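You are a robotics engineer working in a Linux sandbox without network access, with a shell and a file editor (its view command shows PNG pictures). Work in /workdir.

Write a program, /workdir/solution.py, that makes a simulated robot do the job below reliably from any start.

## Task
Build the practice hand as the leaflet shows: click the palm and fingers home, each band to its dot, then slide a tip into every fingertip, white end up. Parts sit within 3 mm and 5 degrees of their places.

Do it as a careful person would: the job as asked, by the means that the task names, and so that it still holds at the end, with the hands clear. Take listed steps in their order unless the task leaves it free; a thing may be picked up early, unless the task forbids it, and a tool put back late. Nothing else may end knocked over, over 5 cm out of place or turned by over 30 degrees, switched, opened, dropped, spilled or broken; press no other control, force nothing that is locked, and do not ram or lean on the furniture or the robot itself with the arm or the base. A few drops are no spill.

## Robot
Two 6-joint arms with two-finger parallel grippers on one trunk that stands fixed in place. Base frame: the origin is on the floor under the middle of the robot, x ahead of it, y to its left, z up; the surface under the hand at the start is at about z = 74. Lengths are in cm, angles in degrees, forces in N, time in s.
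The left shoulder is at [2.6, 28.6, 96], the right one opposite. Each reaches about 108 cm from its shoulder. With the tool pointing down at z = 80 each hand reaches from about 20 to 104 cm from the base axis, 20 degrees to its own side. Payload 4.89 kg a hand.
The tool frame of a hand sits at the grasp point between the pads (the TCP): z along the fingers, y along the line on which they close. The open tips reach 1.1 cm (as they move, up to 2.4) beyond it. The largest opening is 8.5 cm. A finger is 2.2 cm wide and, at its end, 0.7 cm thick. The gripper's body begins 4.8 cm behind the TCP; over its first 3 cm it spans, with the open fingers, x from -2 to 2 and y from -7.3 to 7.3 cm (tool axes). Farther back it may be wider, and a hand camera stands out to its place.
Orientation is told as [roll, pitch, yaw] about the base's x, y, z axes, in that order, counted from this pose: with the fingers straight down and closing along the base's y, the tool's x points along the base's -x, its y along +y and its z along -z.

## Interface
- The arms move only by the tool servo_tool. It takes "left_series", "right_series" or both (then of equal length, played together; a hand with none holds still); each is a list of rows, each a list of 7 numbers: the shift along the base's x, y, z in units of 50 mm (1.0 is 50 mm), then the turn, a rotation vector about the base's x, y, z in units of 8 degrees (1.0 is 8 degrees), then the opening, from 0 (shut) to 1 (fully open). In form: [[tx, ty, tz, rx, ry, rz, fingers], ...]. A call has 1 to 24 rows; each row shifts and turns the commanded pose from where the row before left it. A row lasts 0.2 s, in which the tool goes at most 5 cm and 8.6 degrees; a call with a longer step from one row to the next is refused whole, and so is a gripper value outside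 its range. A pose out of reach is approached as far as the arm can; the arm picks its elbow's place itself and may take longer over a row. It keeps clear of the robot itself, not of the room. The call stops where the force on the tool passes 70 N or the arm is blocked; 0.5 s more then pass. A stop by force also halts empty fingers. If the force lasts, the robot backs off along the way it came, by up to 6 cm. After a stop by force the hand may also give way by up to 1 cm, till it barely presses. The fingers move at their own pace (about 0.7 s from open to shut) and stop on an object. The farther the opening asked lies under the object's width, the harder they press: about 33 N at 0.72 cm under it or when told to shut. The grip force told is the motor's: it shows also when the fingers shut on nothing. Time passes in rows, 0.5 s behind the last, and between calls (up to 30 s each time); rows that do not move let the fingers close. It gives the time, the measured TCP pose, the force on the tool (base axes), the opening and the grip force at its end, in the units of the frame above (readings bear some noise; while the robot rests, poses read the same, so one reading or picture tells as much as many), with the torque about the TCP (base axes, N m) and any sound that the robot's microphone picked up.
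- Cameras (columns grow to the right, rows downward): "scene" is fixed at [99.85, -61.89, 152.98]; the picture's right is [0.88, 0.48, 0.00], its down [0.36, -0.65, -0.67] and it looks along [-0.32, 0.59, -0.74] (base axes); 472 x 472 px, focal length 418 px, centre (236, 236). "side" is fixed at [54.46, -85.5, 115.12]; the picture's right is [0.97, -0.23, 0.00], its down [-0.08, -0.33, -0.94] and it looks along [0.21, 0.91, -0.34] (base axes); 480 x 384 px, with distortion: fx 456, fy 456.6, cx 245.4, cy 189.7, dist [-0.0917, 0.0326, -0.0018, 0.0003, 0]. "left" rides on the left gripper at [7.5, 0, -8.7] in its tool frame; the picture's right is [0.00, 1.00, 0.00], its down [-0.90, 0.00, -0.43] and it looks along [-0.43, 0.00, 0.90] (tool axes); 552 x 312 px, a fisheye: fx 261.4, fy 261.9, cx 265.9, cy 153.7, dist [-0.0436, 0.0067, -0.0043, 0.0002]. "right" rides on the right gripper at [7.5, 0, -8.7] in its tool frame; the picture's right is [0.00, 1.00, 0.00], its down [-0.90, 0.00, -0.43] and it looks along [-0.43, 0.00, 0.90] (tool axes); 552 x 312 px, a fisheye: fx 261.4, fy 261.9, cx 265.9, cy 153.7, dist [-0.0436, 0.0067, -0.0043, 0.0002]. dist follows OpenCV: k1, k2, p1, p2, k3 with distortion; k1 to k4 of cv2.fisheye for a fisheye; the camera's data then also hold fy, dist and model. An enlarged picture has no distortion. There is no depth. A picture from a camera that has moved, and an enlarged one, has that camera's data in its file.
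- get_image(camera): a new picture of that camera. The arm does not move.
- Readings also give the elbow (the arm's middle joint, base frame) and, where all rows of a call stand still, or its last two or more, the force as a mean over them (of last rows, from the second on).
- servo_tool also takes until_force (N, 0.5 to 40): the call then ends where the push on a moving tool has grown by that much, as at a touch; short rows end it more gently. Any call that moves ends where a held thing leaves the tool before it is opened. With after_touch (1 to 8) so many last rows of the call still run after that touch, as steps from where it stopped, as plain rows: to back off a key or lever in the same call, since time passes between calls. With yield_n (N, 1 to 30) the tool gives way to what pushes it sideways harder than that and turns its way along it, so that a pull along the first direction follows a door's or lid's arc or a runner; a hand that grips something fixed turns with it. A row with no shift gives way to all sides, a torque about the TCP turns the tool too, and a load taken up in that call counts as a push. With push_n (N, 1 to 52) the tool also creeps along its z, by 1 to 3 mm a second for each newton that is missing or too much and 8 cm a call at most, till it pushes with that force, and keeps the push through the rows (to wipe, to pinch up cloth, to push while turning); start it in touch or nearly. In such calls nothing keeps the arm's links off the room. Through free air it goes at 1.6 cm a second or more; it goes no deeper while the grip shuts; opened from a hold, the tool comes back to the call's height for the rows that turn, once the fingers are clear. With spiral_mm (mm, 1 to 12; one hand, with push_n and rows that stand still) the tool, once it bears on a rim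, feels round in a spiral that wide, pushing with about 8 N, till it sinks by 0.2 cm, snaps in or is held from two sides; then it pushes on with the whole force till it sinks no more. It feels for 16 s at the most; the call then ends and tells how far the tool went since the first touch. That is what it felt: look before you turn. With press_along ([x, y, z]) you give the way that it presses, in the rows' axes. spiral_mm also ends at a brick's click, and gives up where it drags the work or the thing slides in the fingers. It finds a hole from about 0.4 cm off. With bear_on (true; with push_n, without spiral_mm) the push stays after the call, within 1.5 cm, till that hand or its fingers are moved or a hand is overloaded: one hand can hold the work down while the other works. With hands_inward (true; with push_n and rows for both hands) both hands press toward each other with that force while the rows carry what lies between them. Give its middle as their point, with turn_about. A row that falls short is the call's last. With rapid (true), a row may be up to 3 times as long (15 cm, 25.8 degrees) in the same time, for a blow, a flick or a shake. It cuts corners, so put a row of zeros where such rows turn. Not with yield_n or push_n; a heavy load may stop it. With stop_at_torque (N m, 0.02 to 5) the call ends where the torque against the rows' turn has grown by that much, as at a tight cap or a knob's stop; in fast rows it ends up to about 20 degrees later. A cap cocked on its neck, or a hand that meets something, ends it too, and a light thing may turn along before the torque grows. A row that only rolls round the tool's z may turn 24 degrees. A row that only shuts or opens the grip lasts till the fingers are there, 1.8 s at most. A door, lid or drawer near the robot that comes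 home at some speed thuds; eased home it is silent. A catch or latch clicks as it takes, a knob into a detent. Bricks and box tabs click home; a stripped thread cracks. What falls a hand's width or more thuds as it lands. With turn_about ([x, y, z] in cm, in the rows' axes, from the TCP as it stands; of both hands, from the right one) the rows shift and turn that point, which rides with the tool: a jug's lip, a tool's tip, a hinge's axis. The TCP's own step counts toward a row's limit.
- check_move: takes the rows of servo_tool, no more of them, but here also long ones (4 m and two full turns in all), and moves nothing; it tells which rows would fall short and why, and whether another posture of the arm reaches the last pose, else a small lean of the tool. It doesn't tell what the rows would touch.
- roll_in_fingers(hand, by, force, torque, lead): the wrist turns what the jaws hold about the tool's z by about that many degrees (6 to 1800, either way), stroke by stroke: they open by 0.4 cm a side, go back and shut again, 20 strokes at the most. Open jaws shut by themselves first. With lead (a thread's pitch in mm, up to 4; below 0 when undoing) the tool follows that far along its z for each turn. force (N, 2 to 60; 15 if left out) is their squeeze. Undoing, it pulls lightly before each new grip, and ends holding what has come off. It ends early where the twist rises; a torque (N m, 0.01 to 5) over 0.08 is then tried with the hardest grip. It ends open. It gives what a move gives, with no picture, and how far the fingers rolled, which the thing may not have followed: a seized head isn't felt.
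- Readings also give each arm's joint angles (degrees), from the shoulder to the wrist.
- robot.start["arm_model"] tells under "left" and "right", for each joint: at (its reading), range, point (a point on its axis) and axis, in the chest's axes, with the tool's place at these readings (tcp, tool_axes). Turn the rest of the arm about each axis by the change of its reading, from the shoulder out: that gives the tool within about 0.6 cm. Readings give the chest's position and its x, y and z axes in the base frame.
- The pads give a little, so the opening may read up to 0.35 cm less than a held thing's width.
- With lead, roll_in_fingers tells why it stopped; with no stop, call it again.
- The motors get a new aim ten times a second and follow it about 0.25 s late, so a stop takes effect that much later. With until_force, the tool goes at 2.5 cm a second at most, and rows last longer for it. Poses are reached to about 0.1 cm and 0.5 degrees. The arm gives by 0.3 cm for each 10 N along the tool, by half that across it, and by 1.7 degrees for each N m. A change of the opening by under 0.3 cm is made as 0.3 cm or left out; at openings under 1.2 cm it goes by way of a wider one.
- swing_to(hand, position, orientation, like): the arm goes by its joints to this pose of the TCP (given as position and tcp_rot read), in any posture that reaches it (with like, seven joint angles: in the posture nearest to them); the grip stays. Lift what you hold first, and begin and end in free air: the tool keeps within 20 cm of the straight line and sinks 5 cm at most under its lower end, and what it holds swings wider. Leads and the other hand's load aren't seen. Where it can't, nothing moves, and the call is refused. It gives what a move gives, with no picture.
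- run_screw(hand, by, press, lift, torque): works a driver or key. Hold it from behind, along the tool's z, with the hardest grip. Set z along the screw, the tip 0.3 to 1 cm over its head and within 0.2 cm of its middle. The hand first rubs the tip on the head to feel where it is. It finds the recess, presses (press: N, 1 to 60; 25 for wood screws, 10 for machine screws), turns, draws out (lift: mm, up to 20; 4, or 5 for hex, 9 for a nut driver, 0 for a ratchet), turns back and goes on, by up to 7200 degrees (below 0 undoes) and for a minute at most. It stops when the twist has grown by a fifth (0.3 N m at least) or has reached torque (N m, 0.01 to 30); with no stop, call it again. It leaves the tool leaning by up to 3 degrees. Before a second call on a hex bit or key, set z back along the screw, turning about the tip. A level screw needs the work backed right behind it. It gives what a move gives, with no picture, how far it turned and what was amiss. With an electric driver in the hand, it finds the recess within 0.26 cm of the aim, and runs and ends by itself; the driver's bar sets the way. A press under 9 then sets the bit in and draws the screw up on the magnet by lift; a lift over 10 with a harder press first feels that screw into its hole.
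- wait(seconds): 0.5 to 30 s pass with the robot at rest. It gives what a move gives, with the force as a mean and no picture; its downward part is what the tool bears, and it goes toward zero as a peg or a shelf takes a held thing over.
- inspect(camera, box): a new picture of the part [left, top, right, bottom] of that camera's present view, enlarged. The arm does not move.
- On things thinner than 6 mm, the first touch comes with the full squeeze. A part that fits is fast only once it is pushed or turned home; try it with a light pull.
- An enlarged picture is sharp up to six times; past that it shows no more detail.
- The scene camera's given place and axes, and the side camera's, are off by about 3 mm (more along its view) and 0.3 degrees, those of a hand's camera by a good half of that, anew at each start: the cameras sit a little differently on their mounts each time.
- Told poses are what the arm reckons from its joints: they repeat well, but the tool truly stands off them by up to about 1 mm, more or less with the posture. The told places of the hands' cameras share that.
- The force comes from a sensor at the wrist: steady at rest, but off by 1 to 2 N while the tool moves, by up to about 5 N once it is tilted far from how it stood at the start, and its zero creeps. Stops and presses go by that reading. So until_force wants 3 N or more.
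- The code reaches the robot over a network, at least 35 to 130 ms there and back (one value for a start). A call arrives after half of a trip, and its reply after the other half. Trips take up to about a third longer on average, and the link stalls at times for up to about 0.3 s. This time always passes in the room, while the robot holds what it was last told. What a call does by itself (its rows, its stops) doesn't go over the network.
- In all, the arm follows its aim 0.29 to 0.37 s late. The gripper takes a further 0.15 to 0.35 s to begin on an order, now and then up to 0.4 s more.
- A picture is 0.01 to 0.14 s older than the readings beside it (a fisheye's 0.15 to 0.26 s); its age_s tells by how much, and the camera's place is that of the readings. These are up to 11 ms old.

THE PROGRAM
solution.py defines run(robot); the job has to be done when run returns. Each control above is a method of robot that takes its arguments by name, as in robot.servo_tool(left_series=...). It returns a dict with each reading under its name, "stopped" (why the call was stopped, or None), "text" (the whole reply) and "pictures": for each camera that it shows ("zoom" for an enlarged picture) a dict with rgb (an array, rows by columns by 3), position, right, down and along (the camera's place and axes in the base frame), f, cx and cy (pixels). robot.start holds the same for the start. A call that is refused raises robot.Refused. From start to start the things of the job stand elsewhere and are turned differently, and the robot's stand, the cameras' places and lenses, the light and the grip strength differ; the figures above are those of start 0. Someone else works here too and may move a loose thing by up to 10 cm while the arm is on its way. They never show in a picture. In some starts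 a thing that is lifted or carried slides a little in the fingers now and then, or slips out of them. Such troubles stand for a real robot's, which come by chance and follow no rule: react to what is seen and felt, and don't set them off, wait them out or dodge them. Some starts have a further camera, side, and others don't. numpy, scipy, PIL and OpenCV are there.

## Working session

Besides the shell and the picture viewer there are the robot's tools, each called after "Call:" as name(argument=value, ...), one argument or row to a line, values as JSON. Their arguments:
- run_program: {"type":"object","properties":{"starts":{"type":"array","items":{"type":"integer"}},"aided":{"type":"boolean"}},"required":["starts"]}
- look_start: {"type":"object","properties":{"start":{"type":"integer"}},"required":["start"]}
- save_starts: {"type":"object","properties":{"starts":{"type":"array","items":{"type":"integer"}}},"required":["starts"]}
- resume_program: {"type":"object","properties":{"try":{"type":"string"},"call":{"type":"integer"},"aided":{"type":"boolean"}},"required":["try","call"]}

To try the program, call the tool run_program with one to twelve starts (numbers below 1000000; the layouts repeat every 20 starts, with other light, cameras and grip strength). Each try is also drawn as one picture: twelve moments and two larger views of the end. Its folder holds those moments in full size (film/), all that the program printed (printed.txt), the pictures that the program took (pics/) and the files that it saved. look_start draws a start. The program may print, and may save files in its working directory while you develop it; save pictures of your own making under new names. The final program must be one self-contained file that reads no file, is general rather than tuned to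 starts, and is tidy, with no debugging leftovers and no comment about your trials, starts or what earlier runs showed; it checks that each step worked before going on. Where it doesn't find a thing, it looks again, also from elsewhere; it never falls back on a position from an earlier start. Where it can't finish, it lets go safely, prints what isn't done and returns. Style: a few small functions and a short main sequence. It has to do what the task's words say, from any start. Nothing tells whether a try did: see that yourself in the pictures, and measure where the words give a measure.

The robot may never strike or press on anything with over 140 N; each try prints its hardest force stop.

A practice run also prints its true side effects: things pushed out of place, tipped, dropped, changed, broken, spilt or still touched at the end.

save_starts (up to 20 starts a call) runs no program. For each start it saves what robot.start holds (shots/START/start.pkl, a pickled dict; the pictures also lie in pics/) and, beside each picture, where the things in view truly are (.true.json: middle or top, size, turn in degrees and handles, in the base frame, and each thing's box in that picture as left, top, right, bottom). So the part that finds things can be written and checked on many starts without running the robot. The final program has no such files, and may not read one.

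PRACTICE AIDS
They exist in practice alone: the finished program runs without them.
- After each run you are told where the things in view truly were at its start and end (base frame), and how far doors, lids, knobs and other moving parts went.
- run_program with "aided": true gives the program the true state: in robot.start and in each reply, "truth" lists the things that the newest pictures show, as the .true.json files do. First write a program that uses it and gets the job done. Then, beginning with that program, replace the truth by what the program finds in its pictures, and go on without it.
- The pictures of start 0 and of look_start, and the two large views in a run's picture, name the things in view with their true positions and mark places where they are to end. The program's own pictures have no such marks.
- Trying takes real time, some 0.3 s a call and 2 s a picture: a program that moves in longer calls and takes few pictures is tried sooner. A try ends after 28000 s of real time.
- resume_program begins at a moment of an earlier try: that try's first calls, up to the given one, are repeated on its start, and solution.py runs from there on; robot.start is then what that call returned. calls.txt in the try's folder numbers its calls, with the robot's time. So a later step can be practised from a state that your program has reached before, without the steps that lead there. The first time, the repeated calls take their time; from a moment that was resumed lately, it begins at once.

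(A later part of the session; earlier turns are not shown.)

```bash
cd /workdir/dev; cat mkj.py; cat j3.py; cat mk.sh; cat dbg.py; cat e4.py; ls ../runs/055_start261; sed -n 380,440p ../runs/055_start261/calls.txt; cat ../runs/055_start261/printed.txt
```

```text
import sys,base64,pickle,subprocess
s=pickle.load(open(f'/workdir/shots/{sys.argv[1]}/start.pkl','rb'))
s['pictures']={k:dict(v,rgb=None) for k,v in s['pictures'].items()}
open('/tmp/j.py','w').write(f'\nSTART={base64.b64encode(pickle.dumps(s))!r}\n'+sys.argv[3]+'\n')
subprocess.run(['./mk.sh',*sys.argv[2].split(),'/tmp/j.py'])

import base64
def _run(robot):
    s = pickle.loads(base64.b64decode(START)); s['pictures']={k:dict(v,rgb=np.zeros((312,552,3),np.uint8)) for k,v in s['pictures'].items()}
    class R: start = s
    b=Bench(R)
    for a in (b.left,b.right): a.robot=robot; a.rest(); a.grip=a.opening
    b.places['stand']=shift(73.3,9,73.95); b.places['left board']=shift(69.3,38.2,73.95)
    for n in ('cuff','palm',*FINGERS): b.places[n]=goal_of(b,n)[0]; b.built[n]=goal_of(b,n)[1]
    b.park(b.right); survey(b,-1,TIPS); survey(b,1,[])
    print({n:(b.places[n][:3,3],round(angle(b.places[n][:3,2],Z))) for n in TIPS if n in b.places})
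    stray=next((n for n in TIPS if n not in b.places or seat_of(b,n,b.places[n]) is None),None)
    install(b,stray)
    for _ in range(4): install(b,next_tip(b))
    stand_clear(b)
#!/bin/sh
cd /workdir/dev; cat p0_geom.py p1_shape.py p2_view.py p2c_find.py p2b_parts.py p3_arm.py p4_bench.py p5_look.py p6_grip.py p7_build.py "$@" > ../solution.py; python -m py_compile ../solution.py


# ================================================================ development hooks
import pickle, time as _time, traceback
np.set_printoptions(precision=2, suppress=True, linewidth=170)
def rpy(T): return Rotation.from_matrix(T[:3,:3]).as_euler('xyz',degrees=True)
def draw(items, v, name, others=()):
    im = v.image[..., ::-1].clip(0,255).astype(np.uint8).copy(); im[v.open==0]=im[v.open==0]//2+60
    for shape,T in items:
        for p in v.project(outline(shape, T, v, others, False)[0]): cv2.circle(im, tuple(np.round(p * 16).astype(int)), 9, (255, 255, 0), -1, cv2.LINE_AA, 4)
    cv2.imwrite(name+'.jpg',im)
TN={'palm':'practice palm','cuff':'gold wrist cuff','thumb':'practice thumb','stand':'hand stand'}
import sys
CNT=[0]; B=[]
_init=Bench.__init__
def init(self,robot): _init(self,robot); B.append(self)
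Bench.__init__=init
_recognise=recognise; _play=Arm.play; _note=Arm.note
def tag(): return '/'.join(f.name for f in traceback.extract_stack() if f.name in('pick','lift','take','check_hold','hand_over','measure','insert','click_home','check_built','recover','put_down','follow_stand','push','examine','survey','verify','seat','press','creep','find_stand','sideways','settle','shove'))
def recognise(shape,starts,views,others=(),*a,**k):
    T,m=_recognise(shape,starts,views,others,*a,**k); t=tag()
    if T is not None and not('survey' in t or 'find_stand' in t or 'calibrate' in t):
        CNT[0]+=1; d=gap(starts[0]@shift(shape.middle),T@shift(shape.middle))
        print(f'[{CNT[0]}] {t} merit {m:.2f} moved {d[0]} {d[1]}',[a.opening for a in (B[0].left,B[0].right) if a.holds])
        if 'examine' not in t:
            nm={id(v.corners):k for k,v in SHAPES.items()}
            pickle.dump(dict(tag=t,name=nm[id(shape.corners)],squash=(shape.edges,shape.triangles),starts=starts,T=T,merit=m,others=[(nm[id(a.corners)],b) for a,b in others],tools={a.side:(a.tool,a.opening) for a in (B[0].left,B[0].right)},views=[dict(v.__dict__,masks={},image=v.image.round().astype(np.uint8)) for v in views]),open(f'v{CNT[0]:03d}.pkl','wb'))
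            for i,v in enumerate(views): draw([(shape,T)],v,f'v{CNT[0]:03d}_{i}',others)
    return T,m
def play(self,rows,**o):
    before=self.tool; r=_play(self,rows,**o)
    if o or r or (not np.any(np.array(rows)[:,:6]) and self.grip==0):
        x=self.reply['text']; extra=' | '.join(l for l in x.split('\n') if not l.startswith(('left_','right_','chest','time','left joints','right joints')))
        print(f"  t{self.reply['time']:.0f} {tag()} {self.side} {len(rows)} {o} went {gap(before,self.tool)[0]} at {self.tool[:3,3]} F {self.force} open {self.opening} {self.reply[self.side+'_gripper_force']} {extra[:200].replace('the force on the tool changed by as much as was asked; the commanded pose now lies on the row','FORCE')}")
    return r
Arm.play=play

def _tinit(self,*a):
    Exception.__init__(self,*a); b=B[0] if B else None
    if b: pickle.dump(dict(depth=b.depth,places=b.places,built=b.built,arms={x.side:{k:v for k,v in x.__dict__.items() if k not in('robot','lens','reply','set_grip')} for x in (b.left,b.right)}),open(f'state{CNT[0]:03d}.pkl','wb'))
Trouble.__init__=_tinit
_install=install; _run=run
def install(b,n): print('=====',n); return _install(b,n)
class Quiet:
    def __init__(s): s.f=open('log.txt','w')
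    def write(s,x): s.f.write(x); s.f.flush()
    def flush(s): pass
def run(robot):
    out=sys.stdout; sys.stdout=Quiet()
    try: _run(robot)
    except Exception: traceback.print_exc(file=sys.stdout)
    sys.stdout=out; L=open('log.txt').read().split('\n')
    print(' | '.join(l[:110] for l in L if l and not l.startswith(('[',' ','=')))[:900], '| built',len(B[0].built))
calls.txt
film
film.png
pics
printed.txt
solution.py
380 771.0 s wait
381 771.2 s inspect
382 771.4 s inspect
383 780.6 s servo_tool
384 781.6 s servo_tool
385 784.1 s servo_tool
386 785.2 s wait
387 785.3 s inspect
388 789.1 s servo_tool
389 790.3 s wait
390 790.4 s inspect
391 795.2 s servo_tool
392 796.8 s servo_tool
393 797.9 s wait
394 798.0 s inspect
395 799.4 s servo_tool
396 802.5 s servo_tool
397 804.0 s servo_tool
398 806.1 s servo_tool
399 807.2 s wait
400 807.4 s inspect
401 808.5 s wait
402 812.4 s servo_tool
403 813.5 s wait
404 818.5 s servo_tool
405 821.2 s servo_tool
406 822.3 s wait
407 822.4 s inspect
408 825.8 s servo_tool
409 826.9 s wait
410 827.0 s inspect
411 831.0 s servo_tool
412 834.0 s servo_tool
413 835.1 s wait
414 835.2 s inspect
415 839.6 s servo_tool
416 840.7 s wait
417 840.8 s inspect
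418 844.0 s servo_tool
419 845.2 s wait
420 845.2 s inspect
421 846.0 s inspect
422 846.1 s inspect
423 851.7 s servo_tool
424 852.8 s wait
425 853.0 s inspect
426 857.4 s servo_tool
427 858.5 s wait
428 858.6 s inspect
429 887.5 s servo_tool
430 890.3 s servo_tool
431 891.4 s wait
432 891.5 s inspect
433 894.9 s servo_tool
434 896.0 s wait
435 896.1 s inspect
436 900.2 s servo_tool
437 903.4 s servo_tool
438 904.5 s wait
439 904.6 s inspect
440 909.1 s servo_tool
tip 5: the right hand did not get to its place (stopped in row 14 (right hand): the held thing left the tool; the commanded pose is now the measured one)
tip 5: no grip fits on it, and there is no room to shove it
tip 5: no grip fits on it, and there is no room to shove it
tip 5: no grip fits on it, and there is no room to shove it
tip 5: no grip fits on it, and there is no room to shove it
tip 5: no grip fits on it, and there is no room to shove it
tip 5: no grip fits on it, and there is no room to shove it
tip 5: no grip fits on it, and there is no room to shove it
tip 5: no grip fits on it, and there is no room to shove it
tip 5: no grip fits on it, and there is no room to shove it
tip 5: no grip fits on it, and there is no room to shove it
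tip 5: no grip fits on it, and there is no room to shove it
tip 5: no grip fits on it, and there is no room to shove it
tip 5: no grip fits on it, and there is no room to shove it
tip 5: no grip fits on it, and there is no room to shove it
the tip 5 could not be put in; not done: tip 1, tip 2, tip 3, tip 4, tip 5
```

```bash
cd /workdir/dev; cat p0_geom.py p1_shape.py p2_view.py p2c_find.py
```

```text
"""Builds the practice hand: cuff, palm, fingers and tips.

Parts are found by fitting their shapes to the hand cameras' pictures. Each is picked up, passed between the hands
until one has a grip that can build it in, lined up by both cameras, pushed home by force and then looked at.
"""
import collections
import copy
import functools
import itertools

import cv2
import numpy as np
from scipy.spatial import KDTree
from scipy.spatial.transform import Rotation

# ---------------------------------------------------------------- poses (4 x 4, cm)

X, Y, Z = np.eye(3)


def unit(v):
    v = np.asarray(v, float)
    return v / np.maximum(np.linalg.norm(v, axis=-1, keepdims=True), 1e-12)


def pose(rotation, position):
    T = np.eye(4)
    T[:3, :3], T[:3, 3] = rotation, position
    return T


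def shift(*v):
    return pose(np.eye(3), np.ravel(v))


def turn(axis, degrees):
    return pose(Rotation.from_rotvec(unit(axis) * np.radians(degrees)).as_matrix(), 0)


def inverse(T):
    return pose(T[:3, :3].T, -T[:3, :3].T @ T[:3, 3])


def apply(T, points):
    return np.asarray(points, float) @ T[:3, :3].T + T[:3, 3]


def gap(A, B):
    """The shift and the turn (a rotation vector in degrees) that lead from pose A to pose B."""
    return B[:3, 3] - A[:3, 3], Rotation.from_matrix(B[:3, :3] @ A[:3, :3].T).as_rotvec(degrees=True)


def nudge(T, step, spin):
    """Pose T shifted, and turned about its own origin, in base axes."""
    return pose(Rotation.from_rotvec(spin, degrees=True).as_matrix() @ T[:3, :3], T[:3, 3] + step)


def size(v):
    return float(np.linalg.norm(v))


def heading(v):
    return float(np.degrees(np.arctan2(v[1], v[0])))


def angle(a, b):
    return float(np.degrees(np.arccos(np.clip(unit(a) @ unit(b), -1, 1))))


def best_of(scored, count):
    """The items with the highest scores, from pairs (score, item)."""
    return [item for _, item in sorted(scored, key=lambda pair: -pair[0])[:count]]


DOWN = turn(Y, 180)


# ---------------------------------------------------------------- shapes


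def oval(rx, ry, z, x=0.0, y=0.0, power=2.0, corners=32):
    """An ellipse; a higher power makes it squarer."""
    a = np.arange(corners) * 2 * np.pi / corners
    c, s = np.cos(a), np.sin(a)
    return np.c_[x + rx * np.sign(c) * abs(c) ** (2 / power), y + ry * np.sign(s) * abs(s) ** (2 / power),
                 np.full(corners, z)]


def slab(rx, ry, z, corner, x=0.0, y=0.0):
    """A rectangle with round corners."""
    quarter = np.repeat(np.arange(4), 4)
    a = np.radians(90 * quarter + np.tile([0, 30, 60, 90], 4))
    hub = np.array([[1, 1], [-1, 1], [-1, -1], [1, -1]])[quarter] * [rx - corner, ry - corner]
    return np.c_[hub + corner * np.c_[np.cos(a), np.sin(a)] + [x, y], np.full(16, z)]


def key(outline, z, grow=0.0, x=0.0, y=0.0):
    """The trapezoid of a keyed peg or socket; its wide side faces the front (-x)."""
    front, back, depth = outline
    slope = (front - back) / 2 / depth
    wide = front / 2 + grow * (np.hypot(1, slope) + slope)
    narrow = back / 2 + grow * (np.hypot(1, slope) - slope)
    d = depth / 2 + grow
    return np.array([[-d, wide, z], [-d, -wide, z], [d, -narrow, z], [d, narrow, z]]) + [x, y, 0]


def scatter(triangles, count):
    """Points spread evenly over triangles, with the normals there."""
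    a, b, c = triangles.transpose(1, 0, 2)
    normals = np.cross(b - a, c - a)
    area = np.cumsum(np.linalg.norm(normals, axis=1))
    steps = np.arange(count) + 0.5
    k = np.searchsorted(area, steps / count * area[-1])
    u, v = np.sqrt(steps * 0.7549 % 1)[:, None], (steps * 0.5698 % 1)[:, None]
    return a[k] + u * (b - a)[k] + u * v * (c - b)[k], unit(normals[k])


class Shape:
    """Solids, each a colour and a stack of rings, and marks on them, each a closed line and the way it faces."""

    def __init__(self, solids, marks=()):
        edges, self.faces = [], {}
        for colour, rings in solids:
            rings = np.array(rings, float)
            ends = [np.broadcast_to(r.mean(0), r.shape)[None] for r in (rings[0], rings[-1])]
            a = np.concatenate([ends[0], rings, ends[1]])
            b = np.roll(a, -1, 1)
            normals = unit(np.cross(b[1:] - a[:-1], a[1:] - b[:-1]))
            around = np.stack([a[1:-1], b[1:-1], normals[:-1], normals[1:]], 2)
            along = np.stack([a[1:-2], a[2:-1], normals[1:-1], np.roll(normals, 1, 1)[1:-1]], 2)
            edges += [around.reshape(-1, 4, 3), along.reshape(-1, 4, 3)]
            faces = np.r_[np.stack([a[:-1], b[:-1], b[1:]], 2)[1:], np.stack([a[:-1], b[1:], a[1:]], 2)[:-1]]
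            self.faces[colour] = np.r_[self.faces.get(colour, np.zeros((0, 3, 3))), faces.reshape(-1, 3, 3)]
        count = sum(map(len, edges))
        for line, facing in marks:
            facing = np.broadcast_to(unit(facing), line.shape)
            edges.append(np.stack([line, np.roll(line, -1, 0), facing, facing], 1))
        self.edges, self.triangles = np.concatenate(edges), np.concatenate(list(self.faces.values()))
        self.marked = np.arange(len(self.edges)) >= count
        self.sharp = self.marked | ((self.edges[:, 2] * self.edges[:, 3]).sum(1) < 0.8)
        self.corners, self.colours = self.edges[:, 0], [colour for colour in self.faces if colour != "white"]
        self.middle = (self.corners.min(0) + self.corners.max(0)) / 2
        self.radius = np.linalg.norm(self.corners - self.middle, axis=1).max()

    def skin(self):
        """Points all over the surface and along the sharp edges."""
        a, b, c = self.triangles.transpose(1, 0, 2)
        area = np.linalg.norm(np.cross(b - a, c - a), axis=1).sum() / 2
        ridges = self.edges[self.sharp & ~self.marked, :2]
        lines = [np.linspace(p, q, int(size(q - p) / 0.25) + 1, endpoint=False) for p, q in ridges]
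        return np.concatenate([scatter(self.triangles, int(area * 6))[0], *lines])

    def probes(self):
        """For each colour, open points of the surface that show it, with their normals."""
        found = {}
        for colour, faces in self.faces.items():
            points, normals = scatter(faces, 90)
            bare = [not self.hides(p + 20 * n, p[None], 0.03)[0] for p, n in zip(points, normals)]
            found[colour] = points[bare], normals[bare]
        return found

    def heart(self):
        """The middle of the part that has the most telling colour."""
        return self.probes[self.colours[-1]][0].mean(0)

    def squashed(self, centre, axis, factor):
        """This shape as a grip leaves it: narrower along an axis."""
        def squash(points):
            return points - (1 - factor) * ((points - centre) @ axis)[..., None] * axis

        shape = copy.copy(self)
        shape.edges = np.concatenate([squash(self.edges[:, :2]), self.edges[:, 2:]], 1)
        shape.triangles = squash(self.triangles)
        shape.probes = {colour: (squash(points), normals) for colour, (points, normals) in self.probes.items()}
        return shape

    def hides(self, eye, points, slack):
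        """Which of the points lie behind this shape by more than their slack, seen from the eye."""
        a, b, c = (self.triangles - eye).transpose(1, 0, 2)
        normal = np.cross(b - a, c - a)
        front = (normal * a).sum(1) < -1e-9
        a, b, c, normal = a[front], b[front], c[front], normal[front]
        rays = unit(points - eye)
        inside = (rays @ np.cross(a, b).T <= 0) & (rays @ np.cross(b, c).T <= 0) & (rays @ np.cross(c, a).T <= 0)
        i, j = np.nonzero(inside)
        depth = (normal[j] * a[j]).sum(1) / np.minimum((normal[j] * rays[i]).sum(1), -1e-12)
        behind = depth < (np.linalg.norm(points - eye, axis=1) - slack)[i]
        return np.isin(np.arange(len(points)), i[behind])


# ---------------------------------------------------------------- pictures

COLOURS = {  # hue from, to; saturation from, to; brightness from, to
    "skin": (15, 30, 0.2, 0.85, 0.12, 2), "wood": (31, 52, 0.15, 0.66, 0.15, 2), "gold": (33, 52, 0.6, 1, 0.15, 2),
    "pink": (-20, 15, 0.18, 0.65, 0.2, 2), "white": (-30, 330, 0, 0.22, 0.3, 2), "mat": (100, 190, 0.13, 0.7, 0.2, 2),
    "red": (-15, 10, 0.62, 1, 0.12, 2), "yellow": (42, 66, 0.6, 1, 0.2, 2), "green": (85, 140, 0.45, 1, 0.08, 2),
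    "blue": (205, 245, 0.45, 1, 0.1, 2), "purple": (258, 305, 0.4, 1, 0.1, 2),
}


def camera_pose(picture):
    axes = np.array([picture["right"], picture["down"], picture["along"]]).T
    return pose(Rotation.from_matrix(axes).as_matrix(), picture["position"])


def fisheye_pixels(lens, points):
    """Where points, given in the camera's frame, show in its plain picture."""
    off = np.maximum(np.hypot(points[:, 0], points[:, 1]), 1e-9)
    t = np.arctan2(off, points[:, 2])
    bent = t * (1 + sum(k * t ** (2 * i + 2) for i, k in enumerate(lens["dist"])))
    return points[:, :2] * (bent / off)[:, None] * [lens["f"], lens["fy"]] + [lens["cx"], lens["cy"]]


def colour_cast(rgb):
    """The tint of the grey that fills most of a picture beside the green mat."""
    pixels = rgb[::4, ::4].reshape(-1, 3).astype(float)
    tint = np.log(pixels[(pixels.min(1) > 50) & (pixels.max(1) < 250)])
    tint -= tint.mean(1, keepdims=True)
    cast = np.zeros(3)
    for limit in (0.25, 0.12, 0.06, 0.04):
        near = (np.ptp(tint - cast, axis=1) < limit) & (tint[:, 1] < 0.06)
        if near.sum() > 200:
            cast = np.median(tint[near], 0)
    return np.exp(cast)


class View:
    """An enlarged picture with the pose of its camera."""

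    def __init__(self, picture, camera, cast):
        self.pose = camera
        self.focal, self.centre = picture["f"], np.array([picture["cx"], picture["cy"]]) - 0.5
        self.image = cv2.GaussianBlur(picture["rgb"].astype(np.float32), (0, 0), 0.8)
        self.cast, self.masks = cast, {}
        self.open = np.pad(np.ones(np.array(self.image.shape[:2]) - 10, np.uint8), 5)

    def without(self, bodies):
        """This view with what some convex bodies, each given by its corners, cover left out."""
        view = copy.copy(self)
        view.open = self.open.copy()
        for corners in bodies:
            if apply(inverse(self.pose), corners)[:, 2].min() > 0.5:
                cv2.fillConvexPoly(view.open, cv2.convexHull(self.project(corners).astype(np.int32)), 0)
        return view

    def project(self, points):
        q = apply(inverse(self.pose), points)
        return q[..., :2] / np.maximum(q[..., 2:], 1e-3) * self.focal + self.centre

    def cells(self, points):
        pixels = np.clip(self.project(points) + 0.5, 0, np.array(self.open.shape[::-1]) - 1).astype(int)
        return pixels[..., 1], pixels[..., 0]

    def shows(self, points):
        return self.open[self.cells(points)] > 0

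    def mask(self, *colours):
        """How far each pixel has one of these colours, from 0 to 1."""
        if colours == ("gloss",):  # it looks anything from black to white, but never like the mat
            return 1 - self.mask("mat")
        if colours not in self.masks:
            hsv = cv2.cvtColor(self.image / np.float32(255 * self.cast), cv2.COLOR_RGB2HSV)
            hsv[..., 0] = (hsv[..., 0] + 30) % 360 - 30 - 3.5 * (self.image[..., 0] > 250)  # glare turns it yellow
            inside = [cv2.inRange(hsv, COLOURS[colour][::2], COLOURS[colour][1::2]) for colour in colours]
            self.masks[colours] = cv2.GaussianBlur(np.any(inside, 0).astype(np.float32), (0, 0), 1.0)
        return self.masks[colours]

    def read(self, colour, points):
        """The mask of a colour at these points; nan where the picture does not show them."""
        cells = self.cells(points)
        return np.where(self.open[cells] > 0, self.mask(colour)[cells], np.nan)

    def nearness(self, colour, points):
        """How near to a colour the points show: 1 on it, 0 from a centimetre off."""
        pixels = cv2.distanceTransform(np.uint8(self.mask(colour) * self.open < 0.4), cv2.DIST_L2, 3)
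        off = pixels[self.cells(points)] / self.focal * np.linalg.norm(points - self.pose[:3, 3], axis=1)
        return np.maximum(1 - off, 0) * self.shows(points)


def visible(points, camera, others):
    """Which of the points no other thing (shape, pose) hides from a camera."""
    seen = np.ones(len(points), bool)
    for shape, T in others:
        seen[seen] = ~shape.hides(apply(inverse(T), camera[:3, 3]), apply(inverse(T), points[seen]), 0.05)
    return seen


def colour_shares(shape, T, views, others=(), shifts=np.zeros((1, 3)), white=False):
    """For each colour of a shape at pose T, and each of several shifts: the share of it that shows that colour."""
    shares = []
    for colour in shape.faces if white else shape.colours:
        points, normals = apply(T, shape.probes[colour][0]), shape.probes[colour][1] @ T[:3, :3].T
        hits = count = np.zeros(len(shifts))
        for view in views:
            facing = points[normals @ unit(view.pose[:3, 3] - points.mean(0) - shifts.mean(0)) > 0.3]
            values = view.read(colour, facing[visible(facing, view.pose, others)] + shifts[:, None])
            hits, count = hits + np.nansum(values, 1), count + np.where(np.isnan(values), 0.2, 1).sum(1)
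        shares.append((hits + 1) / (count + 2))
    return np.array(shares)


def colour_match(*arguments, **options):
    """The colour shares as one figure for each shift."""
    return np.exp(np.log(colour_shares(*arguments, **options)).mean(0))


def outline(shape, T, view, others, rim_only):
    """Points on the edges of a shape that a view should show, with the edges' directions in the picture."""
    eye, edges = apply(inverse(T), view.pose[:3, 3]), shape.edges
    one, two = (edges[:, 2:] * unit(eye - edges[:, :1])).sum(2).T
    edges, marked = (a[(one * two < 0) | (shape.sharp & (np.maximum(one, two) > 0.15) & (not rim_only))]
                     for a in (edges, shape.marked))
    line = np.diff(view.project(apply(T, edges[:, :2])), axis=1)[:, 0]
    length = np.minimum(np.linalg.norm(line, axis=1), 2000)
    ends = np.cumsum(length)
    places = np.arange(2, ends[-1], max(5, ends[-1] / 500))
    k = np.searchsorted(ends, places)
    local = edges[k, 1] + ((ends[k] - places) / length[k])[:, None] * (edges[k, 0] - edges[k, 1])
    points = apply(T, local)
    seen = view.shows(points) & ~shape.hides(eye, local, np.where(marked[k], 0.25, 0.1))
    seen[seen] = visible(points[seen], view.pose, others)
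    return points[seen], unit(line[k][seen])


def sample(image, pixels):
    """An image's values at a grid of pixels."""
    values = cv2.remap(image, pixels.astype(np.float32), None, cv2.INTER_LINEAR, borderMode=cv2.BORDER_REPLICATE)
    return np.atleast_3d(values)


def edge_match(shape, T, view, others, shifts):
    """For each of several shifts of a shape at pose T: how well its outline lies on edges in a view."""
    points, tangents = outline(shape, T, view, others, False)
    if not len(points):
        return np.zeros(len(shifts))
    across = tangents @ [[0, 1], [-1, 0]] * max(1.5, 0.07 * view.focal / size(points[0] - view.pose[:3, 3]))
    shifted = points + shifts[:, None]
    one, two = (sample(view.image, view.project(shifted) + side) for side in (across, -across))
    contrast = np.where(view.shows(shifted), np.minimum(np.linalg.norm(one - two, axis=2) / 25, 1), 0.3)
    return (contrast.sum(1) + 6) / (len(points) + 20)


def nearest_edges(image, pixels, tangents, reach):
    """How far the nearest strong edge lies across each tangent, in pixels, and how clear it is."""
    step = max(1.0, reach / 10)
    across = np.arange(-int(reach / step) - 2, int(reach / step) + 3) * step
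    normals, profile = tangents @ [[0, 1], [-1, 0]], 0
    for along in (-2, 0, 2):
        profile += sample(image, (pixels + along * tangents)[:, None] + across[:, None] * normals[:, None]) / 3
    slope = np.linalg.norm(profile[:, 2:] - profile[:, :-2], axis=2)
    before, here, after, across = slope[:, :-2], slope[:, 1:-1], slope[:, 2:], across[2:-2]
    clear = np.where((here >= before) & (here > after) & (here > 4), np.minimum(here / 25, 1), 0)
    best = np.arange(len(pixels)), (np.sqrt(clear) * np.exp(-1.5 * (across / reach) ** 2)).argmax(1)
    between = 0.5 * (before - after)[best] / np.minimum((before - 2 * here + after)[best], -1e-6)
    return normals, across[best[1]] + step * np.clip(between, -0.5, 0.5), clear[best]


def fit(shape, T, views, reaches, spread=(1.0, 10.0), others=(), by_colour=False, calibrate=False):
    """Move a shape from pose T until its edges lie on those in the views; gives the pose and the share that do.

    reaches: how far to look for edges in each round (cm).
    spread: how far it may have to move and turn, in its own axes.
    by_colour: go by the outline of its colours.
    calibrate: also correct the camera's pose in all views alike.
    Each picture may also slide a little by itself, since the arm's readings are not exact.
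    """
    mount = [0.12, 0.12, 0.35, 0.12, 0.12, 0.12] if calibrate else [1e-6] * 6
    sigma = np.r_[np.repeat(spread, 6 // len(spread)), mount, [0.025] * 2 * len(views)]
    moved, share = np.zeros(len(sigma)), 0.0
    for reach in reaches:
        rows = []
        for i, view in enumerate(views):
            points, tangents = outline(shape, T, view, others, by_colour)
            if len(points):
                q, own = apply(inverse(view.pose), points), slice(12 + 2 * i, 14 + 2 * i)
                scale = view.focal / q[:, 2].mean()
                pixels, span = view.project(points) + scale * moved[own], max(2.5, reach * scale)
                image = 40 * view.mask(*shape.colours) if by_colour else view.image
                normals, off, clear = nearest_edges(image, pixels, tangents, span)
                local = np.c_[normals * view.focal, -(normals * (pixels - view.centre)).sum(1)] / q[:, 2:]
                pull, lever = local @ view.pose[:3, :3].T @ T[:3, :3], apply(inverse(T), points) - shape.middle
                J = np.zeros((len(q), len(sigma)))
                J[:, :12] = np.c_[pull, np.radians(np.cross(lever, pull)), -local, -np.radians(np.cross(q, local))]
                J[:, own] = scale * normals
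                rows.append((J * 4 / span, off * 4 / span, clear))
        if not rows:
            return T, 0.0
        (J, off, clear), change = map(np.concatenate, zip(*rows)), np.zeros(len(sigma))
        for _ in range(8):
            weight = clear / (1 + (off - J @ change) ** 2) / 6
            stiffness = J.T @ (J * weight[:, None]) + np.diag(sigma ** -2)
            change = np.linalg.solve(stiffness, J.T @ (weight * off) - moved / sigma ** 2)
        moved += change
        T = T @ nudge(shift(shape.middle), change[:3], change[3:6]) @ shift(-shape.middle)
        for view in views if calibrate else ():
            view.pose = view.pose @ nudge(np.eye(4), change[6:9], change[9:12])
        share = float(np.sum(np.sqrt(clear) / (1 + ((off - J @ change) / 2) ** 4)) / max(len(off), 30))
    return T, share


COARSE, FINE = (1.0, 0.7, 0.5, 0.35), (0.25, 0.18, 0.12, 0.08, 0.05)


def resting(shape, tilt, level):
    """The pose of a shape, tilted so, that rests at a level with its heart over the origin."""
    return shift(*-apply(tilt, shape.heart)[:2], level - apply(tilt, shape.corners)[:, 2].min()) @ tilt


def guesses(shape, rests, views, area, count, yaws=range(0, 360, 12), step=0.5, rise=0.0):
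    """The poses, from a grid over an area (x from, to, y from, to), at which the views show a shape's colours best."""
    grid = np.mgrid[area[0]:area[1]:step, area[2]:area[3]:step, 0:rise + 0.1:0.8].reshape(3, -1).T
    found = []
    for rest in rests:
        votes = sum(view.nearness(shape.colours[-1], grid + apply(rest, shape.heart)) for view in views)
        shifts = grid[votes > (0.7 if rise else 0.45) * max(votes.max(), 1)]
        for yaw in yaws if len(shifts) else ():
            scores = colour_match(shape, turn(Z, yaw) @ rest, views, shifts=shifts, white=True)
            found.append((scores.max(), shift(shifts[scores.argmax()]) @ turn(Z, yaw) @ rest))
    chosen = []
    for T in best_of(found, len(found)):
        if len(chosen) < count and all(size(gap(T, other)[0]) > 4 or size(gap(T, other)[1]) > 25 for other in chosen):
            chosen.append(T)
    return chosen
```

```bash
cd /workdir/dev; cat p2b_parts.py p3_arm.py p4_bench.py
```

```text
# ---------------------------------------------------------------- the kit (cm; z up as built, the front faces -x)

POST_KEY, PEG_KEY = (2.81, 1.68, 1.8), (1.1, 0.66, 0.9)
SOCKETS = {"thumb": (0, 5.8, 5.2), "index": (0, 3.3, 9.8), "middle": (0, 1.1, 9.8),
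           "ring": (0, -1.1, 9.8), "little": (0, -3.3, 9.8)}
FINGERS = {"thumb": ("red", 5.8, 1.02), "index": ("yellow", 7.4, 0.9), "middle": ("green", 8.2, 0.9),
           "ring": ("blue", 7.6, 0.875), "little": ("purple", 6.0, 0.85)}  # band, length, radius
RUBBER = ("palm", *FINGERS)
NAIL_BED, BED_LENGTH, SLOT_WIDTH, SLOT_DEPTH = -0.175, 1.5, 0.245, 0.8
TIP_ORDER = ["thumb", "little", "index", "ring", "middle"]  # the lowest first, so that no tip stands in the way


def stand_shape():
    disc = [oval(r, r, z, corners=48) for r, z in [(6.2, 0), (6.2, 1.3), (5.9, 1.6)]]
    post = [key(POST_KEY, 1.6), key(POST_KEY, 6.0), key(POST_KEY, 6.2, -0.2)]
    arrow = np.array([[-5.5, 0, 1.62], [-3.8, -0.9, 1.62], [-3.8, 0.9, 1.62]])
    return Shape([("gloss", disc), ("white", post)], [(arrow, Z)])


def cuff_shape():
    rings = [oval(2.3 - cut, 3.0 - cut, z) for cut, z in [(0.15, 0), (0, 0.15), (0, 2.05), (0.15, 2.2)]]
    lead_in = [(key(POST_KEY, 0, 0.185), -Z), (key(POST_KEY, 0.15, 0.035), -Z)]
    return Shape([("gold", rings)], [(key(POST_KEY, 2.2, 0.085), Z), *lead_in])


def finger_shape(band, length, radius):
    """A finger with its keyed peg, its coloured collar, and the flat nail bed with the slot at its foot."""
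    def ring(z, part, flat):
        edge = np.arccos(max(-1, NAIL_BED / (part * radius)))
        a = np.r_[np.linspace(-edge, edge, 15), np.linspace(edge, 2 * np.pi - edge, 11)[1:-1]]
        points = np.c_[part * radius * np.cos(a), part * radius * np.sin(a), np.full(len(a), z)]
        return np.maximum(points, [NAIL_BED if flat else -9, -9, -9])

    step = length - BED_LENGTH
    shaft = [(0.57, 1.017), (0.245 * length, 0.963), (0.39 * length, 1.033), (0.51 * length, 0.958),
             (0.6 * length, 0.978), (step, 0.966)]
    end = [(step + 0.002, 0.966), (length - 0.86, 0.92), (length - 0.53, 0.845), (length - 0.23, 0.68),
           (length - 0.03, 0.33)]
    body = [ring(*r, False) for r in shaft] + [ring(*r, True) for r in end]
    collar = [oval(radius + 0.02, radius + 0.02, z, corners=24) for z in (0, 0.57)]
    peg = [key(PEG_KEY, -1.4, -0.12), key(PEG_KEY, -1.28), key(PEG_KEY, 0)]
    slot = key((1.15, 1.15, SLOT_WIDTH), step, x=NAIL_BED - SLOT_WIDTH / 2)
    shape = Shape([("skin", body), (band, collar), ("white", peg)], [(slot, Z)])
    upright = np.ptp(shape.faces[band][..., 2], axis=1) > 0
    shape.faces[band] = shape.faces[band][upright]  # the collar's ends do not have its colour
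    return shape


def palm_shape():
    body = [oval(rx, ry, z, power=power) for z, rx, ry, power in [
        (0, 1.9, 2.6, 2.2), (1.2, 1.9, 2.65, 2.2), (2.6, 1.85, 3.0, 2.3), (4.2, 1.75, 3.8, 2.6), (6.2, 1.6, 4.25, 3.0),
        (8.2, 1.45, 4.5, 3.6), (9.6, 1.28, 4.56, 4.5), (9.8, 1.1, 4.36, 4.6)]]
    lobe = [oval(rx, ry, z, y=y, corners=24) for z, rx, ry, y in [
        (1.2, 0.9, 0.65, 2.13), (2.4, 1.47, 1.67, 2.93), (3.65, 1.45, 1.95, 4.22), (4.64, 1.35, 1.68, 5.34),
        (5.2, 1.15, 1.15, 5.8)]]
    marks = [(key(PEG_KEY, z - sunk, 0.143 - sunk, x, y), Z) for x, y, z in SOCKETS.values() for sunk in (0, 0.12)]
    return Shape([("skin", body), ("skin", lobe)], marks + [(key(POST_KEY, 0, 0.235), -Z)])


def tip_shape():
    def rings(*sizes):
        return [oval(0.085 * ry / 0.55, ry, z, power=3.0, corners=16) for z, ry in sizes]

    return Shape([("pink", rings((0, 0.37), (0.2, 0.55), (2.8, 0.55))),
                  ("white", rings((2.8, 0.55), (3.54, 0.55), (3.89, 0.455), (4, 0.27)))])


def board_shape(depth, rack, extras=()):
    """A parts board with its rack (x, half depth, height) and whatever else stands on it."""
    x, half, height = rack
    plate, rail = [slab(depth / 2, 13, z, 0.8) for z in (0, 0.8)], [slab(half, 12.2, z, 0.3, x) for z in (0.8, height)]
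    return Shape([("wood", rings) for rings in (plate, rail, *extras)])


PALM_PEG = [key((2.7, 1.62, 1.73), z, grow, 5, -4) for z, grow in [(0.8, 0), (2.4, 0), (2.6, -0.2)]]
SHAPES = {"stand": stand_shape(), "cuff": cuff_shape(), "palm": palm_shape(), "tip": tip_shape(),
          "left board": board_shape(19.95, (-5.48, 1.6, 2.37), [PALM_PEG]),
          "right board": board_shape(10.95, (0, 1.2, 2.17)),
          **{name: finger_shape(*sizes) for name, sizes in FINGERS.items()}}


def shape_of(name):
    return SHAPES["tip" if name.startswith("tip") else name]


# ---------------------------------------------------------------- arms

JOINT_LIMITS = np.array([[-100, 100], [-60, 100], [14, 160], [-60, 265], [22, 158], [-172, 172]])  # for planning
SLACK = 6  # how far past them a joint may have come to stand
WIDEST, TABLE = 8.5, 74.0  # the jaws' largest opening, the table's height


class Trouble(Exception):
    """A step did not work."""


def pad_reach(opening):
    """How far the pads reach beyond the TCP."""
    return 2.33 - 1.25 * (max(opening - 0.6, 0) / 7.9) ** 2.2


def hand_boxes(opening, shut_to=None):
    """The gripper as boxes (low corner, high corner) in the tool frame, with what its pads sweep as they shut."""
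    shut_to = opening if shut_to is None else shut_to
    side, end, far = opening / 2, pad_reach(opening), pad_reach(shut_to)
    finger = np.array([[[-1.1, shut_to / 2, end - 3.75], [1.1, side + 0.7, far]],
                       [[-0.75, side + 0.7, end - 3.75], [0.75, side + 1.35, far - 0.6]],
                       [[-1.4, shut_to / 2 + 0.1, end - 5.3], [1.4, side + 3.1, far - 3.75]],
                       [[-1.85, side, end - 7], [1.85, min(side + 4.3, 7.3), far - 5.3]]])
    body = [[[-2, -4.1, -9.6], [2, 4.1, -4.8]], [[-1.85, -7.3, -9.6], [1.85, 7.3, end - 7]],
            [[-3.8, -3.8, -28], [3.8, 3.8, -9.6]], [[-5.2, -1.6, -12.3], [9.3, 1.6, -7.9]]]
    return np.r_[finger, np.sort(finger * [1, -1, 1], axis=1), body]


def box_points(boxes, steps=2):
    """A lattice of points through each box."""
    lattice = np.array(list(itertools.product(np.linspace(0, 1, steps), repeat=3)))
    return boxes[:, :1] + lattice * (boxes[:, 1:] - boxes[:, :1])


def box_gap(boxes, T, points):
    """How far the nearest of the points is from boxes at pose T (below 0: inside), 5 at the most."""
    local = apply(inverse(T), points)
    local = local[((local > boxes.min((0, 1)) - 5) & (local < boxes.max((0, 1)) + 5)).all(1)].T
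    outside = np.maximum(boxes[:, 0, :, None] - local, local - boxes[:, 1, :, None]).max(1)
    return float(outside.min(initial=5))


class Arm:
    """One arm: its readings, its reach, its moves and its camera."""

    def __init__(self, robot, side):
        self.robot, self.side = robot, side
        self.outward = 1 if side == "left" else -1
        model = robot.start["arm_model"][side]
        self.turning = [i for i, axis in enumerate(model["axis"]) if any(axis)]
        self.chest = pose(np.array(robot.start["chest axes"]).T, robot.start["chest position"])
        self.home, self.pivots, self.axes = (np.array(model[k])[self.turning] for k in ("at", "point", "axis"))
        self.home_tool = pose(np.array(model["tool_axes"]).T, model["tcp"])
        self.parking = shift(45, 42 * self.outward, TABLE + 29) @ DOWN
        self.bias = np.zeros(3)  # brings this arm's readings in line with the other's
        self.lens_error, self.cast = np.eye(4), np.ones(3)
        self.holds = None  # the name of the part in the jaws
        self.in_hand, self.width = None, 0.0  # its pose in the tool frame, and its width between the pads
        self.heard = ""
        self.note(robot.start)
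        self.grip = self.opening
        self.lens = robot.start["pictures"][side]
        self.mount = inverse(self.tool) @ camera_pose(self.lens)

    def note(self, reply):
        rpy = Rotation.from_euler("xyz", reply[self.side + "_tcp_rot"], degrees=True)
        self.tool = pose(rpy.as_matrix(), reply[self.side + "_position"] + self.bias) @ DOWN
        self.joints = np.array(reply[self.side + "_joint angles"])[self.turning]
        self.opening = reply[self.side + "_opening"]
        self.force = np.array(reply[self.side + "_ft_force"])
        self.heard += reply.get("text", "").partition("heard:")[2]
        self.reply = reply

    def chain(self, joints):
        """The tool's pose and each joint's place and axis at these joint angles."""
        T, places, axes = self.chest, [], []
        for change, pivot, axis in zip(np.radians(joints - self.home), self.pivots, self.axes):
            places.append(apply(T, pivot))
            axes.append(T[:3, :3] @ axis)
            R = cv2.Rodrigues(axis * change)[0]
            T = T @ pose(R, pivot - R @ pivot)
        return T @ self.home_tool, np.array(places), np.array(axes)

    def spine(self, joints):
        """Points along the forearm and the wrist."""
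        T, places, _ = self.chain(joints)
        corners = [*places[2:5], apply(T, [0, 0, -24.2]), places[5]]
        return np.concatenate([np.linspace(a, b, int(size(b - a) / 3) + 2) for a, b in zip(corners, corners[1:])])

    def posture(self, target, slack=0):
        """Joint angles that give the target pose within JOINT_LIMITS, widened by some slack, or None."""
        joints = self.home.copy()
        for _ in range(50):
            T, places, axes = self.chain(joints)
            step, spin = gap(T, target)
            if size(step) < 0.02 and size(spin) < 0.05:
                joints[5] = (joints[5] + 180) % 360 - 180
                return joints if np.maximum(*(JOINT_LIMITS.T - joints) * [[1], [-1]]).max() < slack else None
            J = np.c_[np.radians(np.cross(axes, T[:3, 3] - places)), axes].T
            change = np.linalg.solve(J.T @ J + 1e-4 * np.eye(6), J.T @ np.r_[step, spin])
            joints[5] += change[5] / max(1, abs(change[5]) / 90)
            joints[:5] += change[:5] / max(1, abs(change[:5]).max() / 20)
        return None

    def line(self, start, target, pace, in_air=False):
        """Poses on the straight way between two poses. In free air, a turn goes the way that the joints allow."""
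        step, spin = gap(start, target)
        ends = [self.posture(T, SLACK) for T in (start, target)] if in_air else [None]
        by_joints = all(joints is not None for joints in ends) and (size(spin) > 30 or abs(ends[1] - ends[0])[5] > 180)
        sweep = 1.3 * max(size(spin), abs(ends[1] - ends[0]).max()) if by_joints else size(spin)
        way = []
        for part in np.linspace(0, 1, int(np.ceil(max(size(step) / pace, sweep / (2 * pace)))) + 1)[1:-1]:
            way.append(nudge(start, part * step, part * spin))
            if by_joints:
                way[-1][:3, :3] = self.chain(ends[0] + part * (ends[1] - ends[0]))[0][:3, :3]
        return way + [target]

    def row(self, step=(0, 0, 0), spin=(0, 0, 0)):
        return np.r_[np.array(step) / 5, np.array(spin) / 8, np.clip(self.grip / WIDEST, 0, 1)].tolist()

    def call(self, control, **arguments):
        try:
            return getattr(self.robot, control)(**arguments)
        except self.robot.Refused as refusal:
            raise Trouble(f"the robot refused: {refusal}") from refusal

    def play(self, rows, **options):
        """Run rows; tells why they were stopped, or None."""
        for i in range(0, len(rows), 24):
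            self.note(self.call("servo_tool", **{self.side + "_series": rows[i:i + 24]}, **options))
            if self.reply["stopped"]:
                break
        return self.reply["stopped"]

    def follow(self, way, **options):
        """Go through these poses; a short last row lets the tool land exactly."""
        way = [self.tool, *way]
        step, spin = gap(way[-1], way[-2])
        last = 1 / max(size(step) / 0.4, size(spin) / 1.5, 1)
        way[-1:-1] = [nudge(way[-1], last * step, last * spin)] if last < 0.6 else []
        return self.play([self.row(*gap(a, b)) for a, b in zip(way, way[1:])], **options)

    def move(self, target, pace=4.0, **options):
        return self.follow(self.line(self.tool, target, pace), **options)

        self.grip = opening
        self.play([self.row()] * 2)

    def rest(self):
        self.note(self.call("wait", seconds=0.5))

    def is_empty(self):
        return self.opening < self.grip + min((self.width - self.grip) / 2, 0.5)

    def boxes(self):
        """The gripper and what it holds."""
        if not self.holds:
            return hand_boxes(self.opening)
        corners = apply(self.in_hand, shape_of(self.holds).corners)
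        return np.r_[hand_boxes(self.opening), [[corners.min(0), corners.max(0)]]]

    def load(self):
        """The shape of the held part; the rubber ones give in the grip."""
        shape, tool = shape_of(self.holds), inverse(self.in_hand)
        x, y, z = apply(self.in_hand, shape.skin).T
        between = y[(abs(x) < 1.1) & (abs(z - pad_reach(self.opening) + 1.9) < 1.9)]
        if self.holds not in RUBBER or len(between) < 5:
            return shape
        return shape.squashed(tool[:3, 3], tool[:3, 1], np.clip((self.opening + 0.05) / np.ptp(between), 0.5, 1))

    def picture(self, point, width):
        """An enlarged picture of about this width round a point."""
        centre = apply(inverse(self.tool @ self.mount), [point])
        u, v = fisheye_pixels(self.lens, centre)[0]
        half = max(22, np.arctan(width / 2 / size(centre)) * self.lens["f"])
        rows, columns = self.lens["rgb"].shape[:2]
        box = np.clip([u - half, v - half, u + half, v + half], 0, [columns, rows] * 2).astype(int)
        if min(box[2:] - box[:2]) < 16:
            raise Trouble("the place to look at is out of the camera's view")
        return self.call("inspect", camera=self.side, box=box.tolist())["pictures"]["zoom"]

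    def viewpoint(self, point, bearing, lean, distance):
        """The tool pose whose camera sees the point along a bearing, leaning from straight down."""
        T = turn(Z, bearing) @ turn(Y, 14 - lean) @ DOWN
        return pose(T[:3, :3], point - distance * sight(bearing, lean) - T[:3, :3] @ self.mount[:3, 3])


def sight(bearing, lean):
    return -(turn(Z, bearing) @ turn(Y, -lean))[:3, 2]


# ---------------------------------------------------------------- the bench: what stands where, and moving among it

BERTH = 2.5  # how far a travelling hand stays from things
WALL_SIDE, WALL_BACK, TABLE_FRONT = 59.5, 55.5, -23.0  # from the stand
LEAFLET = np.mgrid[0:12:2, -26:26:2, 0:28:2].reshape(3, -1).T @ [X, Y, Z + X / 4]  # the space that it may take up


class Bench:
    """Both arms and the things on the table."""

    def __init__(self, robot):
        self.left, self.right = Arm(robot, "left"), Arm(robot, "right")
        self.places = {}  # the poses of the things that are known and not in a hand
        self.built = {}  # the parts that are in place, each with the name of what it sits on
        self.depth = 18.0  # how far behind the stand the leaflet begins at the earliest

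    @property
    def centre(self):
        return self.places["stand"][:3, 3]

    def other(self, arm):
        return self.right if arm is self.left else self.left

    def obstacles(self, arm=None, but=()):
        """Points on all known things; for an arm, also on the other hand."""
        points = [apply(T, shape_of(name).skin) for name, T in self.places.items() if name not in but]
        points.append(LEAFLET + self.centre + self.depth * X if "stand" in self.places else np.zeros((0, 3)))
        if arm:
            points.append(apply(self.other(arm).tool, box_points(self.other(arm).boxes(), 7).reshape(-1, 3)))
        return np.concatenate(points)

    def room(self, boxes, T, points):
        """How far boxes at pose T stay from the points, the table and the walls."""
        corners = apply(T, box_points(boxes)).reshape(-1, 3)
        walls = (self.centre[:2] + [WALL_BACK, WALL_SIDE] - corners[:, :2]).min() if "stand" in self.places else 5
        return min(box_gap(boxes, T, points), corners[:, 2].min() - TABLE, walls)

    def reaches(self, arm, T, slack=0):
        """Whether an arm can take a pose with its wrist off the wall, the table and the things."""
        joints = arm.posture(T, slack)
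        if joints is None:
            return False
        wrist = arm.chain(joints)[1][3:5]
        height = wrist[:, 2].min() - TABLE
        if height < 12 or "stand" in self.places and wrist[:, 1].max() > self.centre[1] + WALL_SIDE - 6.2:
            return False
        return height > 35 or np.linalg.norm(self.obstacles()[::5, None] - wrist, axis=2).min(initial=99) > 9

    def apart(self, arm, T, other_tool=None):
        """Whether an arm at a pose stays clear of the other arm."""
        other = self.other(arm)
        own, joints = arm.posture(T), other.joints if other_tool is None else other.posture(other_tool)
        return np.linalg.norm(arm.spine(own)[:, None] - other.spine(joints), axis=2).min() > 18

    def route(self, arm, target, pace):
        """The legs of a way to a pose: up, across and down, as high as the things in between ask. Where the arm cannot
        reach so high, the way begins or ends nearer to the robot."""
        boxes, points = arm.boxes(), self.obstacles(arm)
        out, into = (min(0.5, self.room(boxes, T, points)) for T in (arm.tool, target))
        wanted = np.array([out, out, BERTH, into, into])
        needed = np.minimum([out, out, min(out, into), into, into], 0.3)
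        best = -np.inf, None
        for backs, rise in itertools.product(itertools.product((0, 8), repeat=2), range(0, 36, 3)):
            height = min(arm.tool[2, 3], target[2, 3]) + rise
            first, last = ([T, shift(-back, 0, 0) @ T, shift(-back, 0, max(0, height - T[2, 3])) @ T]
                           for T, back in zip((arm.tool, target), backs))
            if all(np.allclose(T, stops[0]) or self.reaches(arm, T, slack)
                   for stops, slack in [(first, SLACK), (last, 0)] for T in stops[1:]):
                stops = first + last[::-1]
                legs = [[] if np.allclose(a, b) else arm.line(a, b, pace / 2, True) for a, b in zip(stops, stops[1:])]
                rooms = np.array([min((self.room(boxes, T, points) for T in leg), default=BERTH) for leg in legs])
                if (rooms > needed - 0.15).all() and (rooms - wanted).min() > best[0] + 0.1:
                    best = (rooms - wanted).min(), legs
            if best[0] > -0.15:
                break
        if best[1] is None:
            raise Trouble(f"the {arm.side} hand has no free way")
        return best[1]

    def go(self, arm, target):
        """Take a hand to a pose, round what is in the way."""
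        legs = self.route(arm, target, 2.5 if arm.holds else 4.0)
        way = [T for leg in legs if leg for T in [*leg[1:-1:2], leg[-1], leg[-1]]][:-1]
        stopped = way and arm.follow(way)
        step, spin = gap(arm.tool, target)
        if stopped or size(step) > 1 or size(spin) > 4:
            raise Trouble(f"the {arm.side} hand did not get to its place ({stopped or 'it fell short'})")

    def park(self, arm):
        """Take a hand off to its own side; with a part in it, it stays over the table."""
        place = shift(self.centre + [-8, 20 * arm.outward, 24]) @ DOWN if arm.holds else arm.parking
        if size(gap(arm.tool, place)[0]) > 3:
            self.go(arm, place)

    def view(self, arm, point, width):
        """A picture from where a hand is."""
        picture = arm.picture(point, width)
        hands = np.concatenate([apply(a.tool, box_points(hand_boxes(a.opening)[:9])) for a in (self.left, self.right)])
        eye = np.array(picture["position"])
        blinds = [box for box in hands if size(box.mean(0) - eye) < size(point - eye) + 2]
        return View(picture, shift(arm.bias) @ camera_pose(picture) @ arm.lens_error, arm.cast).without(blinds)

    def aim(self, arm, point, distance, wish, others=(), used=()):
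        """Let a hand's camera see a point from the nearest new direction (bearing, lean) to a wish that it can take."""
        directions = [d for d in itertools.product(range(-150, 151, 15), (8, 14, 25, 35, 45, 55, 65))
                      if all(angle(sight(*d), sight(*old)) > 12 for old in used)]
        directions.sort(key=lambda d: angle(sight(*d), sight(*wish)) + 0.2 * abs(d[0] - wish[0]))
        points = self.obstacles(arm)
        for hiding, direction in itertools.product((others, ()), directions[:70]):
            T = arm.viewpoint(point, *direction, distance)
            if (visible(point + np.outer([-0.6, 0, 0.6], Y), T @ arm.mount, hiding).all() and self.reaches(arm, T)
                    and self.apart(arm, T) and self.room(arm.boxes(), T, points) > 2):
                self.go(arm, T)
                arm.rest()
                return direction
        return None

    def look(self, arm, point, width, distance, wishes, others=()):
        """A picture for each wished direction that a hand can come near to."""
        views, used = [], []
        for wish in wishes:
            direction = self.aim(arm, point, distance, wish, others, used)
            if direction:
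                views.append(self.view(arm, point, width))
                used.append(direction)
        if not views:
            raise Trouble(f"the {arm.side} hand cannot look there")
        return views
```

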